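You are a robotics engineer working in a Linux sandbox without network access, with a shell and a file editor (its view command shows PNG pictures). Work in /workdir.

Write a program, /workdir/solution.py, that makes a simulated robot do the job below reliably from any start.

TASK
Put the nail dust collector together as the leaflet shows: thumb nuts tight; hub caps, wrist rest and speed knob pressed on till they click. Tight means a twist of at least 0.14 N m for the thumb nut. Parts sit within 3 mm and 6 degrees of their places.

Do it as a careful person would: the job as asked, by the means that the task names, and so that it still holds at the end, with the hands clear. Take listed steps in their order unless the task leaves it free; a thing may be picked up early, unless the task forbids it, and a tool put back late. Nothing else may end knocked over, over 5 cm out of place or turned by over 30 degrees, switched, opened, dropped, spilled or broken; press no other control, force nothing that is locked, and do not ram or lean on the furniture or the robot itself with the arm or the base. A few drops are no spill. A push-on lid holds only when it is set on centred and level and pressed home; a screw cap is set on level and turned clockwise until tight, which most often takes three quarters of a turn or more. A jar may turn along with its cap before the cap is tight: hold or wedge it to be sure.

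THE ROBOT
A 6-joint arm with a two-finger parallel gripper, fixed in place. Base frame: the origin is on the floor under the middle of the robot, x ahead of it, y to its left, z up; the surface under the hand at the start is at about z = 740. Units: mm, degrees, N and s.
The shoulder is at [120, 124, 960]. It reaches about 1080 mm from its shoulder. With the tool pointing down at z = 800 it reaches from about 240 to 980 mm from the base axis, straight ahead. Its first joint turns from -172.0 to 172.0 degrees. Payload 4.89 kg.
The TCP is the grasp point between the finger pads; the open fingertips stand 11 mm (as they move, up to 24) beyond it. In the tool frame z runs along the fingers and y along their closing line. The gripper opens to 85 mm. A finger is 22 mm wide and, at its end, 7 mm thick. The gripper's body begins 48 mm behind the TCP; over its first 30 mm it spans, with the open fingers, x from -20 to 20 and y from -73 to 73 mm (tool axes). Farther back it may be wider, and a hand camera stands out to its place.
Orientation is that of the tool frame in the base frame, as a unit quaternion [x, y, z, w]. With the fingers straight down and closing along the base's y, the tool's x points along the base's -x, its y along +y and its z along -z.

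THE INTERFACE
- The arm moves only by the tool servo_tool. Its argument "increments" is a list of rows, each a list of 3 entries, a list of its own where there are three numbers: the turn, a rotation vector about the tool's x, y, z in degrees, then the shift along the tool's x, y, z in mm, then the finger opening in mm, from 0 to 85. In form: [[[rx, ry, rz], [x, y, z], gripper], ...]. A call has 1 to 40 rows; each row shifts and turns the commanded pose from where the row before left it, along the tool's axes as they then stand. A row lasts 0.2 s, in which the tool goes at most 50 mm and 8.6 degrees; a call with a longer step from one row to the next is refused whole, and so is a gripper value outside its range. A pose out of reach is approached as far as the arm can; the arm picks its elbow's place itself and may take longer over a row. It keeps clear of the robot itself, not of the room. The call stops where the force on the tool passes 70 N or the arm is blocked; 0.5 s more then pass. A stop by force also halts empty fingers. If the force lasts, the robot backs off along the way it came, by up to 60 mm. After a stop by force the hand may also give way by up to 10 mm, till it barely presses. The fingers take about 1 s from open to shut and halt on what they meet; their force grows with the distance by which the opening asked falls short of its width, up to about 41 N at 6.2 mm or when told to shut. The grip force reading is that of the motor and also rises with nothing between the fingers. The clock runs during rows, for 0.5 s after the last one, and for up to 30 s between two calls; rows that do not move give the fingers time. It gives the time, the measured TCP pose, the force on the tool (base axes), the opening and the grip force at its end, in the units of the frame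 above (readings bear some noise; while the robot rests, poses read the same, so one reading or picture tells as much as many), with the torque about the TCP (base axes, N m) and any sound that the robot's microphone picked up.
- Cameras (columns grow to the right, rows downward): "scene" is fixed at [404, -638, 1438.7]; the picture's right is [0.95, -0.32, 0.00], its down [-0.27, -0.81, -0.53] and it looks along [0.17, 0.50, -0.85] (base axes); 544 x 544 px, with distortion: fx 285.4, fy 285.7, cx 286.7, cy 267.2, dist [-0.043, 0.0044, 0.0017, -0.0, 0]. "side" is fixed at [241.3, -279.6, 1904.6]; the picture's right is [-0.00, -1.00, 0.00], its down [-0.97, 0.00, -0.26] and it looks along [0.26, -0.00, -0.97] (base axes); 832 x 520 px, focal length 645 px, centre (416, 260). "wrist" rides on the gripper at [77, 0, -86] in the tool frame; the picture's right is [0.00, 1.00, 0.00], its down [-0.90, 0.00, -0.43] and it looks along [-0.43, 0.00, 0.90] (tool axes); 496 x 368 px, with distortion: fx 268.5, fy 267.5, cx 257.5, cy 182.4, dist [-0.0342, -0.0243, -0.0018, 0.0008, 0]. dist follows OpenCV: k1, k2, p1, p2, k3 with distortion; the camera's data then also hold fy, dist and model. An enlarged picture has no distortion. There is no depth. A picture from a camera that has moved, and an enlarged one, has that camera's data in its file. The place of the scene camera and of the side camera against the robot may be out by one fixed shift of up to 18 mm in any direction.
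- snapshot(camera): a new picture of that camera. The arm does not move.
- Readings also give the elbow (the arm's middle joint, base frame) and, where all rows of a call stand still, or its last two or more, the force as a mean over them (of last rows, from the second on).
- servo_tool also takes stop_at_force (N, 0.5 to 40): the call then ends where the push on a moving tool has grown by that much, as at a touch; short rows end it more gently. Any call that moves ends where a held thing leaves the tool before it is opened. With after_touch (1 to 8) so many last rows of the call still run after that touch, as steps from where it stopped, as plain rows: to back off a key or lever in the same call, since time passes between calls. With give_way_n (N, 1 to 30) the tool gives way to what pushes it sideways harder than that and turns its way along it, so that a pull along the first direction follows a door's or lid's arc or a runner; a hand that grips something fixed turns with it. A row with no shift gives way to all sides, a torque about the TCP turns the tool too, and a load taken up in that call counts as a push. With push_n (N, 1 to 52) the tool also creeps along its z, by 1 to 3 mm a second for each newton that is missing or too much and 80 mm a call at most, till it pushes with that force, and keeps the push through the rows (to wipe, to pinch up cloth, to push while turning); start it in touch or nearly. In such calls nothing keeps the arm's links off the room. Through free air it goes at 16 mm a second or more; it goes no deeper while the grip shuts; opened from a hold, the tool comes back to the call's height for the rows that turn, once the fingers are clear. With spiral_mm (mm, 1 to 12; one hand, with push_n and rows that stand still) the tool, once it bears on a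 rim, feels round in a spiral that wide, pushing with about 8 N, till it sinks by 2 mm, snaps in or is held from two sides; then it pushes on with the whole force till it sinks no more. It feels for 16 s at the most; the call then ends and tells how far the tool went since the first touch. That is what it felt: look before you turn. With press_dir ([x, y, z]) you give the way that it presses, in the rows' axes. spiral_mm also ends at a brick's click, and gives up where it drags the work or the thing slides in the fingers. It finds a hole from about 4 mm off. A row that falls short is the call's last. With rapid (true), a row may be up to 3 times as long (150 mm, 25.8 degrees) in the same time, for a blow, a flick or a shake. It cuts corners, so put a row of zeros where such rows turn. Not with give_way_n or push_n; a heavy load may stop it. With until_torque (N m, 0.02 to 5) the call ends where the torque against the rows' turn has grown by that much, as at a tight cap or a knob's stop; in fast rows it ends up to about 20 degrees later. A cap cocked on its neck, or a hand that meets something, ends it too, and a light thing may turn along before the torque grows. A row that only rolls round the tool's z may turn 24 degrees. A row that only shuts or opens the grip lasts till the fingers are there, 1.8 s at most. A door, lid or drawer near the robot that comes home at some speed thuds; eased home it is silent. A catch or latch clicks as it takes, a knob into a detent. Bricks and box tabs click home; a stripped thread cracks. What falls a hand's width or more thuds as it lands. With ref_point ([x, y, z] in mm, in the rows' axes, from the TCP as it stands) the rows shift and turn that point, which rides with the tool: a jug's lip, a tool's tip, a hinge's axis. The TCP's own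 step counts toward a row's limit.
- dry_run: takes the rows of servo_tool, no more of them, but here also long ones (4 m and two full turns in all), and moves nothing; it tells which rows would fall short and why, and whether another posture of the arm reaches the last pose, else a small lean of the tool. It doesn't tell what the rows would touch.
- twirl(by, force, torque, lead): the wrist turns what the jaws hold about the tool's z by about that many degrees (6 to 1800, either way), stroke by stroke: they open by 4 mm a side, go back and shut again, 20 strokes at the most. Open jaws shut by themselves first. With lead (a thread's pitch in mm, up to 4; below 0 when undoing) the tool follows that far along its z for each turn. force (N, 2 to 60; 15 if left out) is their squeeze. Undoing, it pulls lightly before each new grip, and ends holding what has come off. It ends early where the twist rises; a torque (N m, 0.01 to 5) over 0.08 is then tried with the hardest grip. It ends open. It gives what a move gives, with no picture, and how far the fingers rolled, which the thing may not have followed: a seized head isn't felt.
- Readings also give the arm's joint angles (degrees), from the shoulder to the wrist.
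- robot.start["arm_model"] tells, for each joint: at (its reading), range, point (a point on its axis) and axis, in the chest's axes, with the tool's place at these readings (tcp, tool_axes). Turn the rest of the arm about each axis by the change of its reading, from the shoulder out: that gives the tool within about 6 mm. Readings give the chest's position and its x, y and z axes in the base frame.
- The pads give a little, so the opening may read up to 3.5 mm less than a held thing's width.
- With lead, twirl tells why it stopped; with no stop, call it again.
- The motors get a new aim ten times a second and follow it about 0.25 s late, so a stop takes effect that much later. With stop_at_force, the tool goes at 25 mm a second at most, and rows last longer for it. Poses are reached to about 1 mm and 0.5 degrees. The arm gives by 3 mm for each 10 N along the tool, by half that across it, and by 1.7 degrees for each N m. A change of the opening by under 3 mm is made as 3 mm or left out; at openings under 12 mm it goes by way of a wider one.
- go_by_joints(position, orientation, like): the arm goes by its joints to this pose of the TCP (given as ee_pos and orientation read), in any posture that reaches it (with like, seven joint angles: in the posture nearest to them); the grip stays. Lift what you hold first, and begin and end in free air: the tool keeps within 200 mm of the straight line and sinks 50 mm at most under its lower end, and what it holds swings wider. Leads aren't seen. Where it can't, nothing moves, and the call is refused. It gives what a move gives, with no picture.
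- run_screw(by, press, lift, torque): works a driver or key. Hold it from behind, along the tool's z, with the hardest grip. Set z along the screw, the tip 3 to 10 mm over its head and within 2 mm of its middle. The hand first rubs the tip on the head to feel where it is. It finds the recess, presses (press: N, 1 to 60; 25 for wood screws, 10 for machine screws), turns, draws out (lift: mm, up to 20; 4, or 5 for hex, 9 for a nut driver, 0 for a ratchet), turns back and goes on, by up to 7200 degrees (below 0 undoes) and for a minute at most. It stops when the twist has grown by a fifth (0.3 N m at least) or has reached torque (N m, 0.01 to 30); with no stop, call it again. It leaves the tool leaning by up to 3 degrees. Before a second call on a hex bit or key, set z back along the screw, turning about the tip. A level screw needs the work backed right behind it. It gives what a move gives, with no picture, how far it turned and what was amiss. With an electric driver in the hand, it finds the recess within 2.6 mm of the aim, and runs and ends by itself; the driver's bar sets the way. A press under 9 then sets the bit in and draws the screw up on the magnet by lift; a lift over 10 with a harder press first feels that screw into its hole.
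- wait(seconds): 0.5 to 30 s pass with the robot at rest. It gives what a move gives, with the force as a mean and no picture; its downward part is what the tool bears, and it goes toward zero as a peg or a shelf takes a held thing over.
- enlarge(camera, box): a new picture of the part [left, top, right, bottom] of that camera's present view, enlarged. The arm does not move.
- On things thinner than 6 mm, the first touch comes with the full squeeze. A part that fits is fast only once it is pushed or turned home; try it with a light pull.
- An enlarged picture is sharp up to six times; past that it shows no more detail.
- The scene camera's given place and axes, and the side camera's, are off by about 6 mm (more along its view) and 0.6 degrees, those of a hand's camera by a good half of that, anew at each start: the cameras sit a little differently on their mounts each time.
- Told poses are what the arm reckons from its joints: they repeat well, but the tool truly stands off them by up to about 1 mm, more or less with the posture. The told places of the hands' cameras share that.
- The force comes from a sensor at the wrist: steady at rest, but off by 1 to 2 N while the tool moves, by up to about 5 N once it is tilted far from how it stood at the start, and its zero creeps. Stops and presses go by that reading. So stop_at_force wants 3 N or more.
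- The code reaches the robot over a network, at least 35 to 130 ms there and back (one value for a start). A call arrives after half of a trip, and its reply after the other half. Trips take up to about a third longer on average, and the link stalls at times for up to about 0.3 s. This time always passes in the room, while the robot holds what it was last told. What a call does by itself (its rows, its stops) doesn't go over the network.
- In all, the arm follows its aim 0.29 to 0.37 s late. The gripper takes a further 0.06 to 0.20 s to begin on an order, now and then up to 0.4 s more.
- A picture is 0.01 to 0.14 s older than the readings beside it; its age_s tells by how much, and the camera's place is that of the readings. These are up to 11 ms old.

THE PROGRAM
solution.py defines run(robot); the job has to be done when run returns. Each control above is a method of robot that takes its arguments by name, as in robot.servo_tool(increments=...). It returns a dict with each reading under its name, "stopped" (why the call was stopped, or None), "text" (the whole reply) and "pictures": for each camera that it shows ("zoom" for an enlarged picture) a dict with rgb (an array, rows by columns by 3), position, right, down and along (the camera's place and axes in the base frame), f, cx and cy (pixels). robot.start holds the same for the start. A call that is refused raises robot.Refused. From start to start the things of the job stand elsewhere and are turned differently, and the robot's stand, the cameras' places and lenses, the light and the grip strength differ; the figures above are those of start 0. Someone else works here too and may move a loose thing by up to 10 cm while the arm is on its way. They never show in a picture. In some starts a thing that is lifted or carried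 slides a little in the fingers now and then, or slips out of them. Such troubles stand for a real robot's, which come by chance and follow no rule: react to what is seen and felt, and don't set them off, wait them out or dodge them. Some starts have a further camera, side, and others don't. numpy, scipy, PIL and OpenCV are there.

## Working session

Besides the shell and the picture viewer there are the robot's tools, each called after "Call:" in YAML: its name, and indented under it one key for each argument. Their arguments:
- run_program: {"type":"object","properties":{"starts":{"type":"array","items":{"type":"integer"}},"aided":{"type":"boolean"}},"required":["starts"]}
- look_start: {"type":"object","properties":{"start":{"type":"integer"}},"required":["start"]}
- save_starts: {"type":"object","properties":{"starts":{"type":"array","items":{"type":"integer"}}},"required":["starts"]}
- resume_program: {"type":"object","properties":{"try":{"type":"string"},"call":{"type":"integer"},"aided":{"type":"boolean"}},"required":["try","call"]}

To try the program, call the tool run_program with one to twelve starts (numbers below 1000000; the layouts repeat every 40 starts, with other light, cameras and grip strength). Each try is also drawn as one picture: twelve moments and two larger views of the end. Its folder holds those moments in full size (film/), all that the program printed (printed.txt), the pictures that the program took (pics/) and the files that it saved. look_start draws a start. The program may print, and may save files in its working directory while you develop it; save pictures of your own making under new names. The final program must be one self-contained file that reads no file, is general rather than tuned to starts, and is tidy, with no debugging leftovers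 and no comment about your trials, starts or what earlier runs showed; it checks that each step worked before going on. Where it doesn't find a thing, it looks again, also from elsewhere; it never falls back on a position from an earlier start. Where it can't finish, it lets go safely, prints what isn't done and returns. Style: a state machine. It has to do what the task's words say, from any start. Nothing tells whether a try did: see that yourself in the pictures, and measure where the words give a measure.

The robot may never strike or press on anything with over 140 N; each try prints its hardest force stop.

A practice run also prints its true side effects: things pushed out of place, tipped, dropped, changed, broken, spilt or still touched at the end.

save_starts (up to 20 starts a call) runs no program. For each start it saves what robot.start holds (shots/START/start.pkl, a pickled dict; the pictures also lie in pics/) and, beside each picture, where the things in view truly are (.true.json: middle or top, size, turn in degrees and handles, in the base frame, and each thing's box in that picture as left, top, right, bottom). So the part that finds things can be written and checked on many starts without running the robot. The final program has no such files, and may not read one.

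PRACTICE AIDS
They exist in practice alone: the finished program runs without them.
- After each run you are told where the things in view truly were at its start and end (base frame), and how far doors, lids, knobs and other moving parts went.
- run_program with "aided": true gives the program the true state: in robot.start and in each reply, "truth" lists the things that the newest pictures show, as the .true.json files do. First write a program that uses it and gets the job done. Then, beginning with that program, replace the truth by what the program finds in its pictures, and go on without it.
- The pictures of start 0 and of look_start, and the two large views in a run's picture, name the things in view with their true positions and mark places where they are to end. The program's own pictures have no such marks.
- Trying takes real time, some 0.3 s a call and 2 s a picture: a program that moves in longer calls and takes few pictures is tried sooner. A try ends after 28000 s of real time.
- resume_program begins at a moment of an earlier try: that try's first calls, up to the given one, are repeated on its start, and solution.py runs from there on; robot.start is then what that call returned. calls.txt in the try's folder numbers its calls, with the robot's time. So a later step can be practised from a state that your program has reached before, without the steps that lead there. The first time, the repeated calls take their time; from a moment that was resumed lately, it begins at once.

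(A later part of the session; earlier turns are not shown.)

```bash
cd /workdir && cat src/f_pilot.py
```

```text
@dataclass(eq=False)
class Grasp:
    """A pose of the hand at a part; a mere touch has no width. flaw tells how much worse it holds than others."""
    pose: np.ndarray
    width: float
    opening: float
    lean: float
    approach: float
    flaw: float = 0.0

    @property
    def above(self):
        return self.pose @ shift(z=-self.approach)


def ranked(options, rate):
    """The options that have a rating, best first."""
    rated = [(rate(option), option) for option in options]
    return [option for _, option in sorted((pair for pair in rated if pair[0] is not None), key=lambda pair: -pair[0])]


def righting(part, tool, width, most):
    """The motion that sets a held part over the origin, as nearly upright as a lean of the hand up to most makes it."""
    axis = tool[:3, :3].T @ part.pose[:3, 2]
    lean = min(math.acos(np.clip(-axis[2], -1, 1)), math.radians(most))
    top = tool[:3, :3] @ (math.sin(lean) * unit(axis * (1, 1, 0) + (1e-3, 0, 0)) - math.cos(lean) * UP)
    motion = turn(*unit(np.cross(top, UP)) * math.degrees(math.acos(min(1, top[2])))) @ shift(*-part.middle)
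    lowest = min(apply(motion, part.skin)[:, 2].min(), lowest_of_hand(motion @ tool, width) - 1)
    return shift(z=-lowest) @ motion


class Pilot:
    """Finds clear ways for the arm, and poses for the hand."""

    def __init__(self, arm, scene):
        self.arm, self.scene = arm, scene

    def room(self, pose, things, gap=None, load=None):
        solution = self.arm.kinematics.solve(pose)
        if solution is None:
            return -math.inf
        return clearance(pose, self.arm.gap if gap is None else gap, solution[1], things, load)

    def roll(self, pose):
        """How far the wrist has to roll to get to this pose."""
        solution = self.arm.kinematics.solve(pose)
        return abs(solution[0][5] - self.arm.reply["joint angles"][6]) if solution else 360

    def corners(self, goal):
        """Ways to the goal as lists of corners: straight, else over the top, else drawn in toward the robot too."""
        yield [goal]
        ends = (self.arm.aim, goal)
        top = max(pose[2, 3] for pose in ends)
        for inward in (0, 40, -60, 120, 250):
            for height in np.arange(top, max(top + 1, TABLE_Z + 440), 35):
                way = []
                for pose in ends:
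                    radius, bearing = self.arm.kinematics.polar(pose[:3, 3])
                    back = min(inward, max(0, radius - 450)) * heading(bearing)
                    way.append(shift(*(UP * (height - pose[2, 3]) - back)) @ pose)
                yield way + [goal]

    def travel(self, goal):
        arm, things = self.arm, self.scene.things()
        ends = (arm.aim, goal)
        least = [self.room(pose, things, load=arm.load) for pose in ends]

        def is_clear(pose):
            needed = min(15, *(room - 1 + 0.2 * norm(pose[:2, 3] - end[:2, 3]) for room, end in zip(least, ends)))
            room = self.room(pose, things, load=arm.load)
            return room > -math.inf and room >= needed

        for way in self.corners(goal) if least[1] > -math.inf else ():
            legs = [arm.between(a, b, 22 if arm.load else 32) for a, b in zip([ends[0], *way], way)]
            if all(is_clear(pose) for leg in legs for pose in leg[::-1]):
                poses = [pose for leg in legs for pose in (*leg, leg[-1])]
                stopped = arm.send(arm.rows(poses) + arm.still(1))
                if stopped:
                    raise Trouble(f"the arm was stopped on its way ({stopped})")
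                return
        raise Trouble("there is no clear way for the arm")

    def rise(self, height, **options):
        """Goes up by this much; where the arm is at full stretch, toward the robot too. Returns why it stopped short."""
        pose, kinematics = self.arm.pose, self.arm.kinematics
        inward = -heading(kinematics.polar(pose[:3, 3])[1])
        goals = [shift(*(height * UP + back * inward)) @ pose for back in (0, 3, 6, 12, 25, 50, 100)]
        goal = next((goal for goal in goals if kinematics.solve(goal)), goals[0])
        return self.arm.slide(goal, stride=max(5, height / 6), **options)

    def grasps(self, part, lean, spare):
        """All grasps of an upright part with the fingers leaning this much from its axis, either way."""
        for width, closing, height in part.kind.grips:
            yaws = np.arange(0, 360, 15 if lean < 30 else 5) if closing is None else (closing + 90, closing + 270)
            for yaw, sign in itertools.product(yaws, (1, -1) if lean else (1,)):
                toward_corner = min(6, 0.4 * lean)
                touch = UP * (height + (11 - toward_corner) * math.sin(math.radians(lean)))
                pose = hand_down(touch, yaw, sign * lean) @ shift(x=-sign * toward_corner, z=-tip_length(width))
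                yield Grasp(part.pose @ pose, width, max(14, width + spare), lean, part.kind.height + 12)

    def odd_grasps(self, part, lean, spare):
        """The same for a part that is tipped. Fingers that come from across its axis may also take it by its ends."""
        kind = part.kind
        holds = [(width, closing, height + 4, 0) for width, closing, height in (*kind.grips, *kind.spare_grips)]
        holds += [(kind.height, None, kind.height / 2, 90)] if lean == 90 and kind not in (MOTOR, DUCT) else []
        for (width, closing, height, roll), sign in itertools.product(holds, (1, -1)):
            for yaw in range(0, 360, 15) if closing is None else (closing + 90, closing + 270):
                aim = part.pose @ hand_down(UP * height, yaw, sign * lean) @ turn(z=roll)
                for depth, aside in itertools.product((6, 3, 0.5), (0, 6, -6)) if tilt_of(aim) > 132 else ():
                    pose = aim @ shift(x=aside, z=depth - tip_length(width))
                    if lowest_of_hand(pose, width) > TABLE_Z + 2:
                        yield Grasp(pose, width, np.clip(width + spare, 14, 85), lean, min(kind.radius, 30) + kind.height + 12,
                                    0.5 * abs(aside) - depth + 10 * norm(aim[2, 1]) + roll / 20)

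    def rate(self, grasp, things):
        """Higher for more room and less rolling of the wrist; None if the hand can't get there."""
        kinematics = self.arm.kinematics
        if kinematics.solve(shift(*3 * heading(kinematics.polar(grasp.pose[:3, 3])[1])) @ grasp.pose):
            poses = (grasp.pose, grasp.above, shift(z=20) @ grasp.pose)
            room = min(self.room(pose, things, grasp.opening) for pose in poses)
            if room > 2.5:
                return min(room, 12) - self.roll(grasp.pose) / 60 - grasp.flaw
        return None

    def is_handy(self, part):
        """Whether upright fingers will get at the part however far the collector has grown."""
        things = self.scene.finished()
        return any(self.rate(grasp, things) is not None for grasp in self.grasps(part, 0, 10))

    def best_grasp(self, part, suits=lambda load, width: True):
        """The most upright clear grasp, or None; suits(load, width) tells whether the part can be fitted that way."""
        things = self.scene.things(but=part)
        grasps = self.grasps if part.is_upright else self.odd_grasps
        leans = (0, 8, 15, 22, 30, 35, 38, 41, 45) if part.is_upright else range(0, 181, 15)
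        for lean, spare in itertools.product(leans, (18, 10)):
            for grasp in ranked(grasps(part, lean, spare), lambda grasp: self.rate(grasp, things)):
                if (self.room(grasp.pose, [part], grasp.opening) > 0.5 if lean or not part.is_upright
                        else suits(Thing(part.kind, inv(grasp.pose) @ part.pose), grasp.width)):
                    return grasp
        return None

    def best_press(self, part):
        """Where the shut fingers can press on top of the part; or None."""
        things, top = self.scene.things(but=part), part.place + (part.kind.height + tip_length(0)) * UP
        touches = [Grasp(hand_down(top, yaw), 0, 0, 0, 20) for yaw in range(0, 360, 15)]
        return next(iter(ranked(touches, lambda touch: self.rate(touch, things))), None)

    def best_touch(self, part):
        """Where the shut fingers can press on the near slats of the grille, to draw it nearer; or None."""
        things, polar = self.scene.things(but=part), self.arm.kinematics.polar
        spot = min(apply(part.pose, GRILLE_SLATS), key=lambda spot: polar(spot)[0])
        for lean in (15, 25, 35, 45):
            touches = [Grasp(hand_down(spot, polar(spot)[1] + yaw + 90 - 90 * sign, sign * lean)
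                             @ shift(x=-11 * sign, z=-tip_length(0)), 0, 0, lean, 30)
                       for yaw in range(-30, 31, 15) for sign in (1, -1)]
            for touch in ranked(touches, lambda touch: self.rate(touch, things)):
                if self.best_pull(part, touch.pose) is not None:
                    return touch
        return None

    def best_pull(self, part, tool):
        """The shift by which the hand draws the part nearer and keeps it clear of other things; or None."""
        things, bearing = self.scene.things(but=part), self.arm.kinematics.polar(part.place)[1]

        def rate(pull):
            room = min(min(self.room(pose @ tool, things, 0),
                           *(thing.distance(apply(pose, part.skin)).min() for thing in things))
                       for pose in (shift(*pull / 2), shift(*pull)))
            return min(room, 12) - pull @ heading(bearing) / 5 if room > 2.5 else None

        pulls = [-length * heading(bearing + angle) for length in (70, 45, 25) for angle in range(-45, 46, 15)]
        return next(iter(ranked(pulls, rate)), None)

    def best_setting(self, target, load, width, hover):
        """The load's pose at the target, turned so that the hand has most room; None if it has none."""
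        things = self.scene.things()

        def rate(pose):
            tool = pose @ inv(load.pose)
            room = min(self.room(shift(z=z) @ tool, things, width + 6) for z in (0, hover))
            return min(room, 12) - self.roll(tool) / 60 if room > -5 else None

        poses = [target @ turn(z=yaw) for yaw in np.arange(0, 359, load.kind.period if load.kind.period >= 90 else 15)]
        return next(iter(ranked(poses, rate)), None)

    def free_spot(self, part, tool, width):
        """Where on the table the hand, holding the part so, can set it down well within reach; or None."""
        things = self.scene.finished() + [other for other in self.scene.loose if other is not part]
        table = ConvexHull(np.vstack(self.scene.surface)[:, :2]).equations
        spots = np.array([(x, y, TABLE_Z) for x in range(300, 900, 20) for y in range(-800, 400, 20)])
        spots = spots[[480 < self.arm.kinematics.polar(spot)[0] < 860 for spot in spots]]
        spots = spots[np.argsort(norm(spots - part.place, axis=1))]
        space = np.min([thing.distance(spots + 2 * UP) for thing in things], axis=0) - part.kind.high[:2].min()
        space[(spots[:, :2] @ table[:, :2].T + table[:, 2]).max(1) > -part.kind.high[:2].min()] = 0
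        levels = [righting(part, tool, width + 12, most) for most in ((50,) if part.is_upright else (70, 60, 50, 35))]
        levels = [level for level in levels[:-1] if apply(level, part.skin)[:, 2].min() < 9] + levels[-1:]
        for level, margin in itertools.product(levels, (30, 12) if part.is_upright else (45, 20)):
            for spot, yaw in itertools.product(spots[space > margin][:150], (0, 30, -30, 60, -60, 90, -90, 135, -135, 180)):
                move = flat(*spot, yaw) @ level
                outline, hand = apply(move, part.skin), move @ tool
                poses = (hand, hand @ shift(z=-40), shift(z=100) @ hand @ shift(z=-40))
                if ((outline[:, :2] @ table[:, :2].T + table[:, 2]).max() < 0
                        and all(map(self.arm.kinematics.solve, poses))
                        and all(thing.distance(outline).min() > margin for thing in things)
                        and all(self.room(pose, things, width + 12) > 7 for pose in poses)
                        and self.is_handy(Thing(part.kind, flat(*spot, yaw_of(move @ part.pose))))):
                    return hand
        return None


class Scout:
    """Looks round, and finds things in what it saw."""

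    ROUNDS = (((430, 0, 0), (770, 0, 0), (770, -23, 0), (770, -46, 0), (560, -55, 0), (430, -28, 0)),
              ((600, -70, 60), (800, -50, 100), (800, -20, 165), (800, 10, -110), (600, 20, -60), (560, -20, -165)))
    HEIGHT = TABLE_Z + 370
    TABLE = ((720, -230), (520, 720))

    def __init__(self, eye, pilot):
        self.eye, self.pilot, self.arm, self.scene = eye, pilot, pilot.arm, pilot.scene

    def scan(self, poses, things=()):
        views = []
        for pose in poses:
            if self.pilot.room(pose, self.scene.things(), load=self.arm.load) > 15:
                self.pilot.travel(pose)
                views.append(self.eye.look(things, 15))
                views[-1].hiding += [self.arm.held] if self.arm.load else []
        return views

    def overview(self, number):
        """Views of the whole table; the second round is from other sides."""
        root = self.arm.kinematics.root * (1, 1, 0)
        return self.scan(hand_down(root + radius * heading(bearing) + self.HEIGHT * UP, bearing + yaw)
                         for radius, bearing, yaw in self.ROUNDS[number])

    def circle(self, place, things=(), distances=(290,)):
        """Views of one place from all the sides that the arm can get to, from these distances in turn."""
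        radius, bearing = self.arm.kinematics.polar(place)
        sides = (((0, 15), (75, 0), (150, -10), (0, -25), (-85, 0), (-170, -10)) if radius < 800 else
                 ((0, 15), (45, 15), (90, 0), (0, -10), (-45, 15), (-90, 0)))
        poses = []
        for (yaw, lean), distance in zip(sides, itertools.cycle(distances)):
            pose = hand_down((0, 0, 0), bearing + yaw, lean)
            camera = pose @ CAMERA
            pose[:3, 3] = place - max(0, radius - 850) * heading(bearing) - distance * camera[:3, 2] - camera[:3, 3]
            poses.append(pose)
        return self.scan(poses, things)

    def spot(self, kind, views, patch, least=0.15):
        """The likeliest unknown thing of this kind that stands on this patch (middle, half size) of the table."""
        known, cell = self.scene.things(), np.clip(kind.radius / 35 + 2.7, 3, 8)
        chart = Chart(views, known, *patch, cell)
        spread = (2 * cell + 3, 2 * cell + 3, 0, 0, 0, min(kind.period / 2, np.clip(600 / kind.radius, 4, 30)))
        best = None
        for score, pose in chart.guesses(Thing(kind, shift(z=TABLE_Z)), 5):
            for yaw in (0, 180) if kind.name == BASE.name else (0,):
                thing, quality = fit(views, Thing(kind, pose @ turn(z=yaw)), known, spread)
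                merit = score * quality * likeness(views, thing, known)[0]
                if merit > least and not is_taken(thing, known):
                    least, best = merit, thing
        return best

    def missing(self):
        """The kinds of which too few loose parts are known, once for each part."""
        scene = self.scene
        return [kind for kind in PARTS for _ in
                range(sum(seat.kind is kind for seat in scene.empty) - sum(part.kind is kind for part in scene.loose))]

    def take_stock(self, views, patch):
        """Adds the missing parts that stand on this patch of the table; returns them."""
        found = []
        for kind in self.missing():
            part = self.spot(kind, views, patch)
            if part:
                found.append(part)
                self.scene.loose.append(part)
                self.scene.surface.append(part.skin)
        return found

    def inspect(self, guess):
        """Looks at what may be a part from all sides, and adds it as it lies; tells whether it is one."""
        views = self.circle(guess.middle, [guess], (290 + guess.kind.radius / 2,))
        part = settle(views, guess.kind, guess.middle, self.scene.things())
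        self.scene.loose += [part] if part else []
        return bool(part)

    def find_fallen(self, views, patch):
        """Adds the missing parts that lie tipped over, or on top of other things."""
        low, high = np.subtract(patch[0][:2], patch[1]), np.add(patch[0][:2], patch[1])
        for kind in self.missing():
            block = Block(views, self.scene.things(), kind, (*low, TABLE_Z), (*high, TABLE_Z + 130 + kind.height),
                          np.clip(kind.radius / 20 + 3.5, 4, 7))
            for _ in range(3):
                score, guess = max((block.guess(tilt) for tilt in tilts(kind)), key=lambda pair: pair[0])
                if score < 0.25 or self.inspect(guess):
                    break
                block.rule_out(guess.middle)

    def recount(self, views, patch, trusted):
        """Finds the missing parts, and inspects all but those that stand as before; tells whether all are known."""
        for part in self.take_stock(views, patch):
            if not any(part.kind is old.kind and norm(part.place - old.place) < 8 for old in trusted):
                self.scene.loose.remove(part)
                self.inspect(part)
        self.find_fallen(views, patch)
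        return not self.missing()

    def find_base(self, views):
        """Finds the base anew, with all that is on it; tells whether it was found."""
        scene, old = self.scene, self.scene.base
        assembly, scene.base = scene.assembly(), None
        found = self.spot(assembly, views, (old.place, 280))
        scene.base = Thing(BASE, found.pose) if found else old
        return bool(found)
```

```bash
cd /workdir && cat src/g_job.py src/h_run.py
```

```text
# ---------------------------------------------------------------- the job

class Job:
    """The state machine. Each state does one step, checks it and returns the next state."""

    PATIENCE = 500
    RUN_DOWN = 1500
    PARALLAX = shift(x=-1.0)

    def __init__(self, robot):
        self.robot, self.arm, self.scene = robot, Arm(robot), Scene()
        self.eye, self.pilot = Eye(robot, self.arm), Pilot(self.arm, self.scene)
        self.scout = Scout(self.eye, self.pilot)
        self.slack, self.views = [], []
        self.part = self.grasp = self.setting = self.whereabouts = None
        self.patience, self.tries, self.regrasps = self.PATIENCE, 0, 0

    @property
    def seat(self):
        return self.scene.empty[0]

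    def step(self, state):
        """Runs one state. Every step uses up some patience, and a setback more, so that the job always ends."""
        ending = state in (self.give_up, self.finish, self.report)
        if self.patience <= 0 and not ending:
            return self.give_up
        self.patience -= 1
        try:
            return state()
        except (Trouble, self.robot.Refused) as trouble:
            print(f"{state.__name__}: {trouble}")
            if self.arm.load:
                self.whereabouts = self.arm.held.place
            if isinstance(trouble, Slip):
                self.arm.load = None
            self.patience -= 12
            return self.report if ending else self.recover

    # ---- finding things

    def survey(self):
        """Finds the leaflet's stand and the base."""
        scene, scout = self.scene, self.scout
        self.arm.set_fingers(85)
        self.pilot.rise(scout.HEIGHT - self.arm.pose[2, 3])
        scene.base, self.views = None, []
        for number in (0, 1):
            self.views += scout.overview(number)
            known, scene.leaflet = scene.leaflet, None
            scene.leaflet = scout.spot(LEAFLET, self.views, scout.TABLE, 0.07) or known
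            scene.base = scout.spot(BASE, self.views, scout.TABLE) if scene.leaflet else None
            if scene.base:
                return self.calibrate
        raise Trouble("the base isn't to be seen")

    def calibrate(self):
        """Views the base from several sides, which tells both its place and how the camera sits."""
        scene = self.scene
        views = self.scout.circle(scene.base.place + 20 * UP, [scene.base], (320, 235))
        others = scene.things(but=scene.base)
        base, scene.base = fit(views, scene.base, others, (12, 12, 0, 0, 0, 5))[0], None
        mount, base, quality = calibrate(views, base, others)
        if quality < 0.6:
            raise Trouble("the base isn't where it was seen")
        self.eye.mount, scene.base = mount, base
        for view in self.views:
            view.mount = mount
        scene.leaflet = fit(self.views, scene.leaflet, [base], (10, 10, 0, 0, 0, 2))[0]
        scene.surface.append(base.skin)
        return self.inventory

    def inventory(self):
        """Finds the loose parts."""
        scout = self.scout
        scout.take_stock(self.views, scout.TABLE)
        if scout.missing():
            scout.take_stock(self.views + scout.overview(1), scout.TABLE)
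        return self.choose

    def search(self):
        """Looks afresh round the place where the part was last known to be, then over the whole table."""
        scene, scout, views = self.scene, self.scout, []
        self.arm.set_fingers(85)
        scene.loose = [part for part in scene.loose if part is not self.part]
        trusted = list(scene.loose)
        if self.whereabouts is not None:
            place = np.r_[self.whereabouts[:2], TABLE_Z + 20 + max((kind.height for kind in scout.missing()), default=0)]
            views = scout.circle(place)
            if not self.refit_base(views):
                scout.find_base(views)
            if self.setting is not None and self.book(views):
                return self.choose
            scene.loose = [part for part in trusted if norm(part.place - place) > 130 or not part.is_on_table]
            if scout.recount(views, (place, 260), trusted):
                return self.choose
        for number in (0, 1):
            views += scout.overview(number)
            trusted += scene.loose
            scene.loose = [part for part in scene.loose if not part.is_on_table]
            if scout.recount(views, scout.TABLE, trusted):
                break
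        if scene.empty and not any(part.kind is self.seat.kind for part in scene.loose):
            raise Trouble(f"the {self.seat.kind.name} isn't to be seen")
        return self.choose

    def find_base(self):
        """Looks for the base, after it has been moved."""
        self.patience -= 12
        self.pilot.rise(max(0, TABLE_Z + 250 - self.arm.pose[2, 3]))
        if not self.scout.find_base(self.scout.circle(self.scene.base.place + 100 * UP)):
            raise Trouble("the base isn't to be seen")
        return self.carry if self.arm.load else self.choose

    def refit_base(self, views, others=()):
        """Corrects the pose of the base; false if the views show that it isn't about where it was."""
        scene = self.scene
        others = [*scene.things(but=scene.base), *others]
        if shown(views, scene.base, others) < 60:
            return True
        for spread in ((3, 3, 0, 0, 0, 1.5), (12, 12, 0, 0, 0, 6)):
            base, quality = fit(views, scene.base, others, spread)
            if quality > 0.5:
                scene.base = base
                return True
        return False

    # ---- taking a part

    def choose(self):
        """Takes the leaflet's next step; but first clears up parts that would be hard to get at later."""
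        if self.slack and not (self.scene.empty and self.seat.kind is NUT):
            return self.revisit
        if not self.scene.empty:
            return self.finish
        parts = sorted(self.scene.loose, key=lambda part: self.arm.kinematics.polar(part.place)[0])
        due = (part for part in parts if part.kind is self.seat.kind)
        self.part = next(itertools.chain(filter(self.is_better_moved, parts), due), None)
        return self.locate if self.part else self.search

    def is_better_moved(self, part):
        if part.is_on_table and (part.kind.radius > 45 or self.pilot.is_handy(part)):
            return False
        grasp = self.way_to_take(part)
        return bool(grasp) and self.pilot.free_spot(part, grasp.pose, grasp.width) is not None

    def suits(self, load, width):
        seat = self.seat
        return (load.kind is not seat.kind
                or self.pilot.best_setting(self.scene.on_base(seat).pose, load, width, seat.hover) is not None)

    def way_to_take(self, part):
        if part not in self.scene.loose and part.kind is not NUT:
            return self.pilot.best_press(part)
        return (self.pilot.best_grasp(part, self.suits)
                or part.kind is GRILLE and part.is_on_table and self.pilot.best_touch(part))

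    def plan_grasp(self):
        self.grasp = self.way_to_take(self.part)
        if not self.grasp:
            raise Trouble(f"the {self.part.kind.name} can't be reached")
        return self.grasp

    def stand_over(self, grasp):
        things = self.scene.things()
        inward = -heading(self.arm.kinematics.polar(grasp.pose[:3, 3])[1])
        stands = [shift(*(up * UP + nearer * inward)) @ grasp.pose @ shift(z=-back)
                  for nearer in (0, 15, 30) for back, up in ((100, 0), (70, 40), (40, 70), (70, 0))]
        self.pilot.travel(max(stands, key=lambda pose: min(15, self.pilot.room(pose, things))))

    def locate(self):
        """Looks at the part from close by, unless it is tipped and has just been inspected."""
        part, kind = self.part, self.part.kind
        self.whereabouts = part.place
        grasp = self.plan_grasp()
        self.stand_over(grasp)
        self.arm.set_fingers(grasp.opening)
        if part.is_upright:
            views, others = [self.eye.look([part], 14)], self.scene.things(but=part)
            spread = (12, 12, 0, 0, 0, min(kind.period / 2, 12 if kind.radius > 45 else 45))
            found, quality = fit(views, part, others, spread)
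            if quality < 0.45 or likeness(views, found, others)[0] < 0.3:
                raise Trouble(f"the {kind.name} isn't where it was seen")
            part.pose = found.pose
            grasp = self.plan_grasp()
        if grasp.opening != self.arm.opening:
            self.arm.set_fingers(grasp.opening)
        self.pilot.travel(grasp.above)
        return self.pick if grasp.width else self.draw_near

    def draw_near(self):
        """Presses on the slats of a grille that is too far off to be grasped, and draws it nearer."""
        arm, pull = self.arm, self.pilot.best_pull(self.part, self.grasp.pose)
        arm.slide(shift(z=-3) @ self.grasp.pose, stride=3, stop_at_force=5)
        arm.slide(shift(*pull) @ arm.aim, stride=4, push_n=15, press_dir=(-arm.aim[2, :3]).tolist())
        self.pilot.rise(120)
        self.whereabouts = self.part.place + pull
        self.patience -= 12
        return self.search

    def pick(self):
        arm, part, grasp = self.arm, self.part, self.grasp
        if arm.slide(grasp.pose, stride=3, stop_at_force=6):
            raise Trouble(f"the fingers met something on their way to the {part.kind.name}")
        arm.set_fingers(max(0, grasp.width - 10))
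        if not arm.is_gripping or arm.gap > grasp.width + 4:
            raise Trouble(f"the fingers didn't close on the {part.kind.name} (gap {arm.gap:.0f})")
        found = Thing(part.kind, arm.pose @ shift(y=-apply(inv(arm.pose), part.middle)[1]) @ inv(arm.pose) @ part.pose)
        if part.is_upright:
            found, quality = fit([self.eye.look([part], 6)], found, self.scene.things(but=part),
                                 (4, 1, 0, 0, 0, 6 if part.kind.period else 0), flat(*found.place, yaw_of(arm.pose)))
            if quality < 0.4:
                raise Trouble(f"the {part.kind.name} doesn't sit well in the fingers")
        self.scene.loose.remove(part)
        arm.load, self.tries = Thing(part.kind, inv(arm.pose) @ found.pose), 0
        if part.is_on_table or self.scene.base.distance(part.skin * (1, 1, 0) + UP * (TABLE_Z + 10)).min() > 5:
            self.pilot.rise(20)
        elif self.pilot.rise(max(20, TABLE_Z + 125 - part.bottom), stop_at_force=15):
            arm.load = None
            raise Trouble(f"the {part.kind.name} is stuck")
        return self.carry if part.is_upright and not grasp.lean and part.kind is self.seat.kind else self.set_down

    def set_down(self):
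        """Sets the part down where it can be taken afresh; one that can't be stood upright is let fall toward that."""
        arm = self.arm
        tool = self.pilot.free_spot(arm.held, arm.pose, self.grasp.width)
        if tool is None:
            raise Trouble(f"there is no room to set the {arm.load.kind.name} down")
        self.pilot.travel(shift(z=20) @ tool)
        arm.slide(shift(z=-2) @ tool, stride=2, stop_at_force=4)
        held, is_sure = arm.held, self.part.is_upright
        self.let_go(12)
        self.regrasps += 1
        self.patience -= 12 * (self.regrasps > 6)
        self.part, self.whereabouts = Thing(held.kind, flat(*held.place[:2], TABLE_Z, yaw_of(held.pose))), held.middle
        self.scene.loose.append(self.part)
        return self.choose if is_sure else self.search

    def let_go(self, spare):
        """Opens the fingers, by less where there is no room for them, and draws them back."""
        arm, width = self.arm, self.grasp.width
        arm.load = None
        if self.pilot.room(arm.pose, self.scene.things(but=self.part), width + spare) < -2:
            spare = 5
        if arm.opening < width + spare:
            arm.set_fingers(max(14, width + spare))
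        arm.slide(arm.pose @ shift(z=-self.grasp.approach), stride=8)

    # ---- fitting a part

    def tool_at(self, height):
        """The pose of the tool that holds the part this far over its seat."""
        return self.scene.base.pose @ shift(z=height) @ self.setting @ inv(self.arm.load.pose) @ self.PARALLAX

    def height(self):
        """How far the held part is over its seat."""
        return self.arm.held.place[2] - TABLE_Z - self.seat.pose[2, 3]

    def carry(self):
        seat = self.seat
        target = self.pilot.best_setting(self.scene.on_base(seat).pose, self.arm.load, self.grasp.width, seat.hover)
        if target is None:
            raise Trouble(f"the hand has no room at the place of the {self.seat.kind.name}")
        self.setting = inv(self.scene.base.pose) @ target
        self.pilot.travel(self.tool_at(self.seat.hover))
        return self.align

    def refit_load(self, view):
        """Corrects the pose of the part in the hand, in which it may have slid or swung."""
        arm, held, things = self.arm, self.arm.held, self.scene.things()
        frame = arm.pose @ shift(z=tip_length(arm.gap) - 5)
        best, quality = fit([view], held, things, (0.4, 0.4, 1, 0.2, 0.3, 0.6 if held.kind.period else 0), frame)
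        for spread in ((0.7, 0.7, 7, 0.3, 0.5, 1), (4, 1, 7, 1, 12, 2)):
            if quality < 0.85:
                other, better = fit([view], held, things, spread, frame)
                if better > quality + 0.1:
                    best, quality = other, better
        if quality < 0.4:
            raise Trouble(f"the {held.kind.name} has moved in the fingers")
        arm.load = Thing(held.kind, inv(arm.pose) @ best.pose)

    def align(self):
        """Finds how the part sits in the hand, and where the base is now."""
        near = self.eye.look([self.arm.held, self.scene.on_base(self.seat)], 8)
        self.refit_load(near)
        if not self.refit_base([self.eye.look(), near], [self.arm.held]):
            self.tries += 1
            return self.find_base if self.tries < 3 else self.recover
        return self.insert

    def insert(self):
        """Lowers the part till it bears, and feels for the hole if it has come down on a rim."""
        arm, seat = self.arm, self.seat
        arm.heard = ""
        arm.slide(self.tool_at(seat.hover))
        if not arm.slide(self.tool_at(seat.guide + 5), stride=5, stop_at_force=5):
            arm.slide(self.tool_at(-3), stride=1.5, stop_at_force=5)
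        if self.height() > seat.entered and seat.joint == "click":
            arm.push(10)
        if self.height() > seat.entered:
            arm.push(10, spiral_mm=4)
        if self.height() > seat.entered or self.height() < -2.3:
            self.refit_load(self.eye.look([arm.held], 8))
        if self.height() > seat.entered or self.height() < -2.3:
            self.pilot.rise(seat.hover - self.height())
            self.tries += 1
            if self.tries > 1:
                raise Trouble(f"the {seat.kind.name} doesn't go in")
            return self.align
        return {"loose": self.release, "click": self.press, "thread": self.screw}[seat.joint]

    def press(self):
        """Brings a part that has wandered back over its seat, and presses it on."""
        arm = self.arm
        aside = (arm.pose - self.tool_at(self.height()))[:3, 3]
        if norm(aside) > 1.5:
            arm.slide(shift(*(unit(aside) - aside)) @ arm.pose, stride=1.5)
        if not arm.has_clicked:
            arm.push(30)
        return self.release

    def screw(self):
        """Runs the nut most of the way down; a single tight nut would lever the grille up."""
        self.arm.load, left, tight = None, self.RUN_DOWN, False
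        while left > 30 and not tight:
            angle, tight = self.arm.twirl(min(left, 750))
            left -= max(angle, 100)
        return self.release

    def release(self):
        self.part = Thing(self.seat.kind, self.scene.base.pose @ self.setting)
        self.whereabouts = self.part.place
        self.let_go(8)
        return self.check

    def check(self):
        """Looks whether the part sits in its place."""
        near = self.eye.look([self.part], 12)
        if not (self.refit_base([self.eye.look(), near], [self.part]) and self.book([near])):
            raise Trouble(f"the {self.seat.kind.name} doesn't sit in its place")
        return self.choose

    def book(self, views):
        """Counts the seat as filled if the views show its part in it; tells whether they do."""
        scene, seat, kind = self.scene, self.seat, self.seat.kind
        rise = 3 if seat.joint == "thread" else 0
        due = Thing(kind, scene.base.pose @ shift(z=rise) @ self.setting)
        for play in (1, 3):
            spread = (play, play, play + rise / 2, play, play, 26 if kind is ROTOR else min(2, kind.period))
            found, quality = fit(views, due, scene.things(), spread)
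            off = steps_of(inv(due.pose) @ found.pose)
            if quality > 0.5 and norm(off[:3]) < 3.5 and norm(off[3:5]) < 5:
                seat.pose = seat.pose @ turn(z=yaw_of(inv(scene.base.pose) @ found.pose))
                scene.filled.append(scene.empty.pop(0))
                if seat.joint == "thread" or seat.joint == "click" and not self.arm.has_clicked:
                    self.slack.append(seat)
                self.whereabouts, self.setting, self.regrasps = None, None, 0
                return True
        return False

    # ---- making parts fast

    def revisit(self):
        """Goes to a part that is in its place but isn't fast yet."""
        seat = self.slack[0]
        self.part = self.scene.on_base(seat)
        self.stand_over(self.plan_grasp())
        if not self.refit_base([self.eye.look()]):
            return self.find_base
        self.part = self.scene.on_base(seat)
        grasp = self.plan_grasp()
        self.arm.set_fingers(grasp.opening)
        self.pilot.travel(grasp.above)
        return self.tighten if seat.joint == "thread" else self.press_home

    def press_home(self):
        """Presses on top of a part with shut fingers, till it clicks or plainly is home already."""
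        arm, touch = self.arm, self.grasp
        arm.heard = ""
        arm.slide(shift(z=-3) @ touch.pose, stride=2, stop_at_force=5)
        for force in (30, 45):
            if not arm.has_clicked:
                arm.push(force)
        height = arm.pose[2, 3] - touch.pose[2, 3]
        arm.slide(touch.above, stride=8)
        if not arm.has_clicked and height > 1.5:
            raise Trouble(f"the {self.part.kind.name} doesn't click")
        self.slack.pop(0)
        return self.choose

    def tighten(self):
        """Tightens a nut. The nuts take turns crosswise till none of them gives any more."""
        arm, seat, grasp = self.arm, self.slack[0], self.grasp
        if arm.slide(shift(z=1) @ grasp.pose, stride=3, stop_at_force=6):
            raise Trouble("the fingers met something on their way to a thumb nut")
        turned, tight = 0, False
        while not tight and turned < 3000:
            angle, tight = arm.twirl(750)
            turned += max(angle, 0 if tight else 100)
        self.let_go(8)
        if not tight:
            raise Trouble("a thumb nut doesn't get tight")
        self.slack = self.slack[1:] + ([seat] if turned > 90 else [])
        return self.choose

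    # ---- setbacks, and the end

    def recover(self):
        """Gets the hand clear after a step has failed."""
        arm = self.arm
        if arm.load:
            self.pilot.rise(40)
            return self.set_down
        arm.set_fingers(arm.gap + 8)
        self.pilot.rise(max(10, TABLE_Z + 250 - arm.pose[2, 3]))
        return self.search if self.scene.base else self.survey

    def give_up(self):
        if self.arm.load:
            self.pilot.rise(40)
            self.set_down()
        return self.finish

    def finish(self):
        self.pilot.rise(max(10, TABLE_Z + 300 - self.arm.pose[2, 3]))
        return self.report

    def report(self):
        left = ([f"make the {seat.kind.name} fast" for seat in self.slack]
                + [f"fit the {seat.kind.name}" for seat in self.scene.empty])
        print("Not done: " + ", ".join(left) if left else "The dust collector is put together.")


def run(robot):
    job = Job(robot)
    state = job.survey
    while state:
        state = job.step(state)
```

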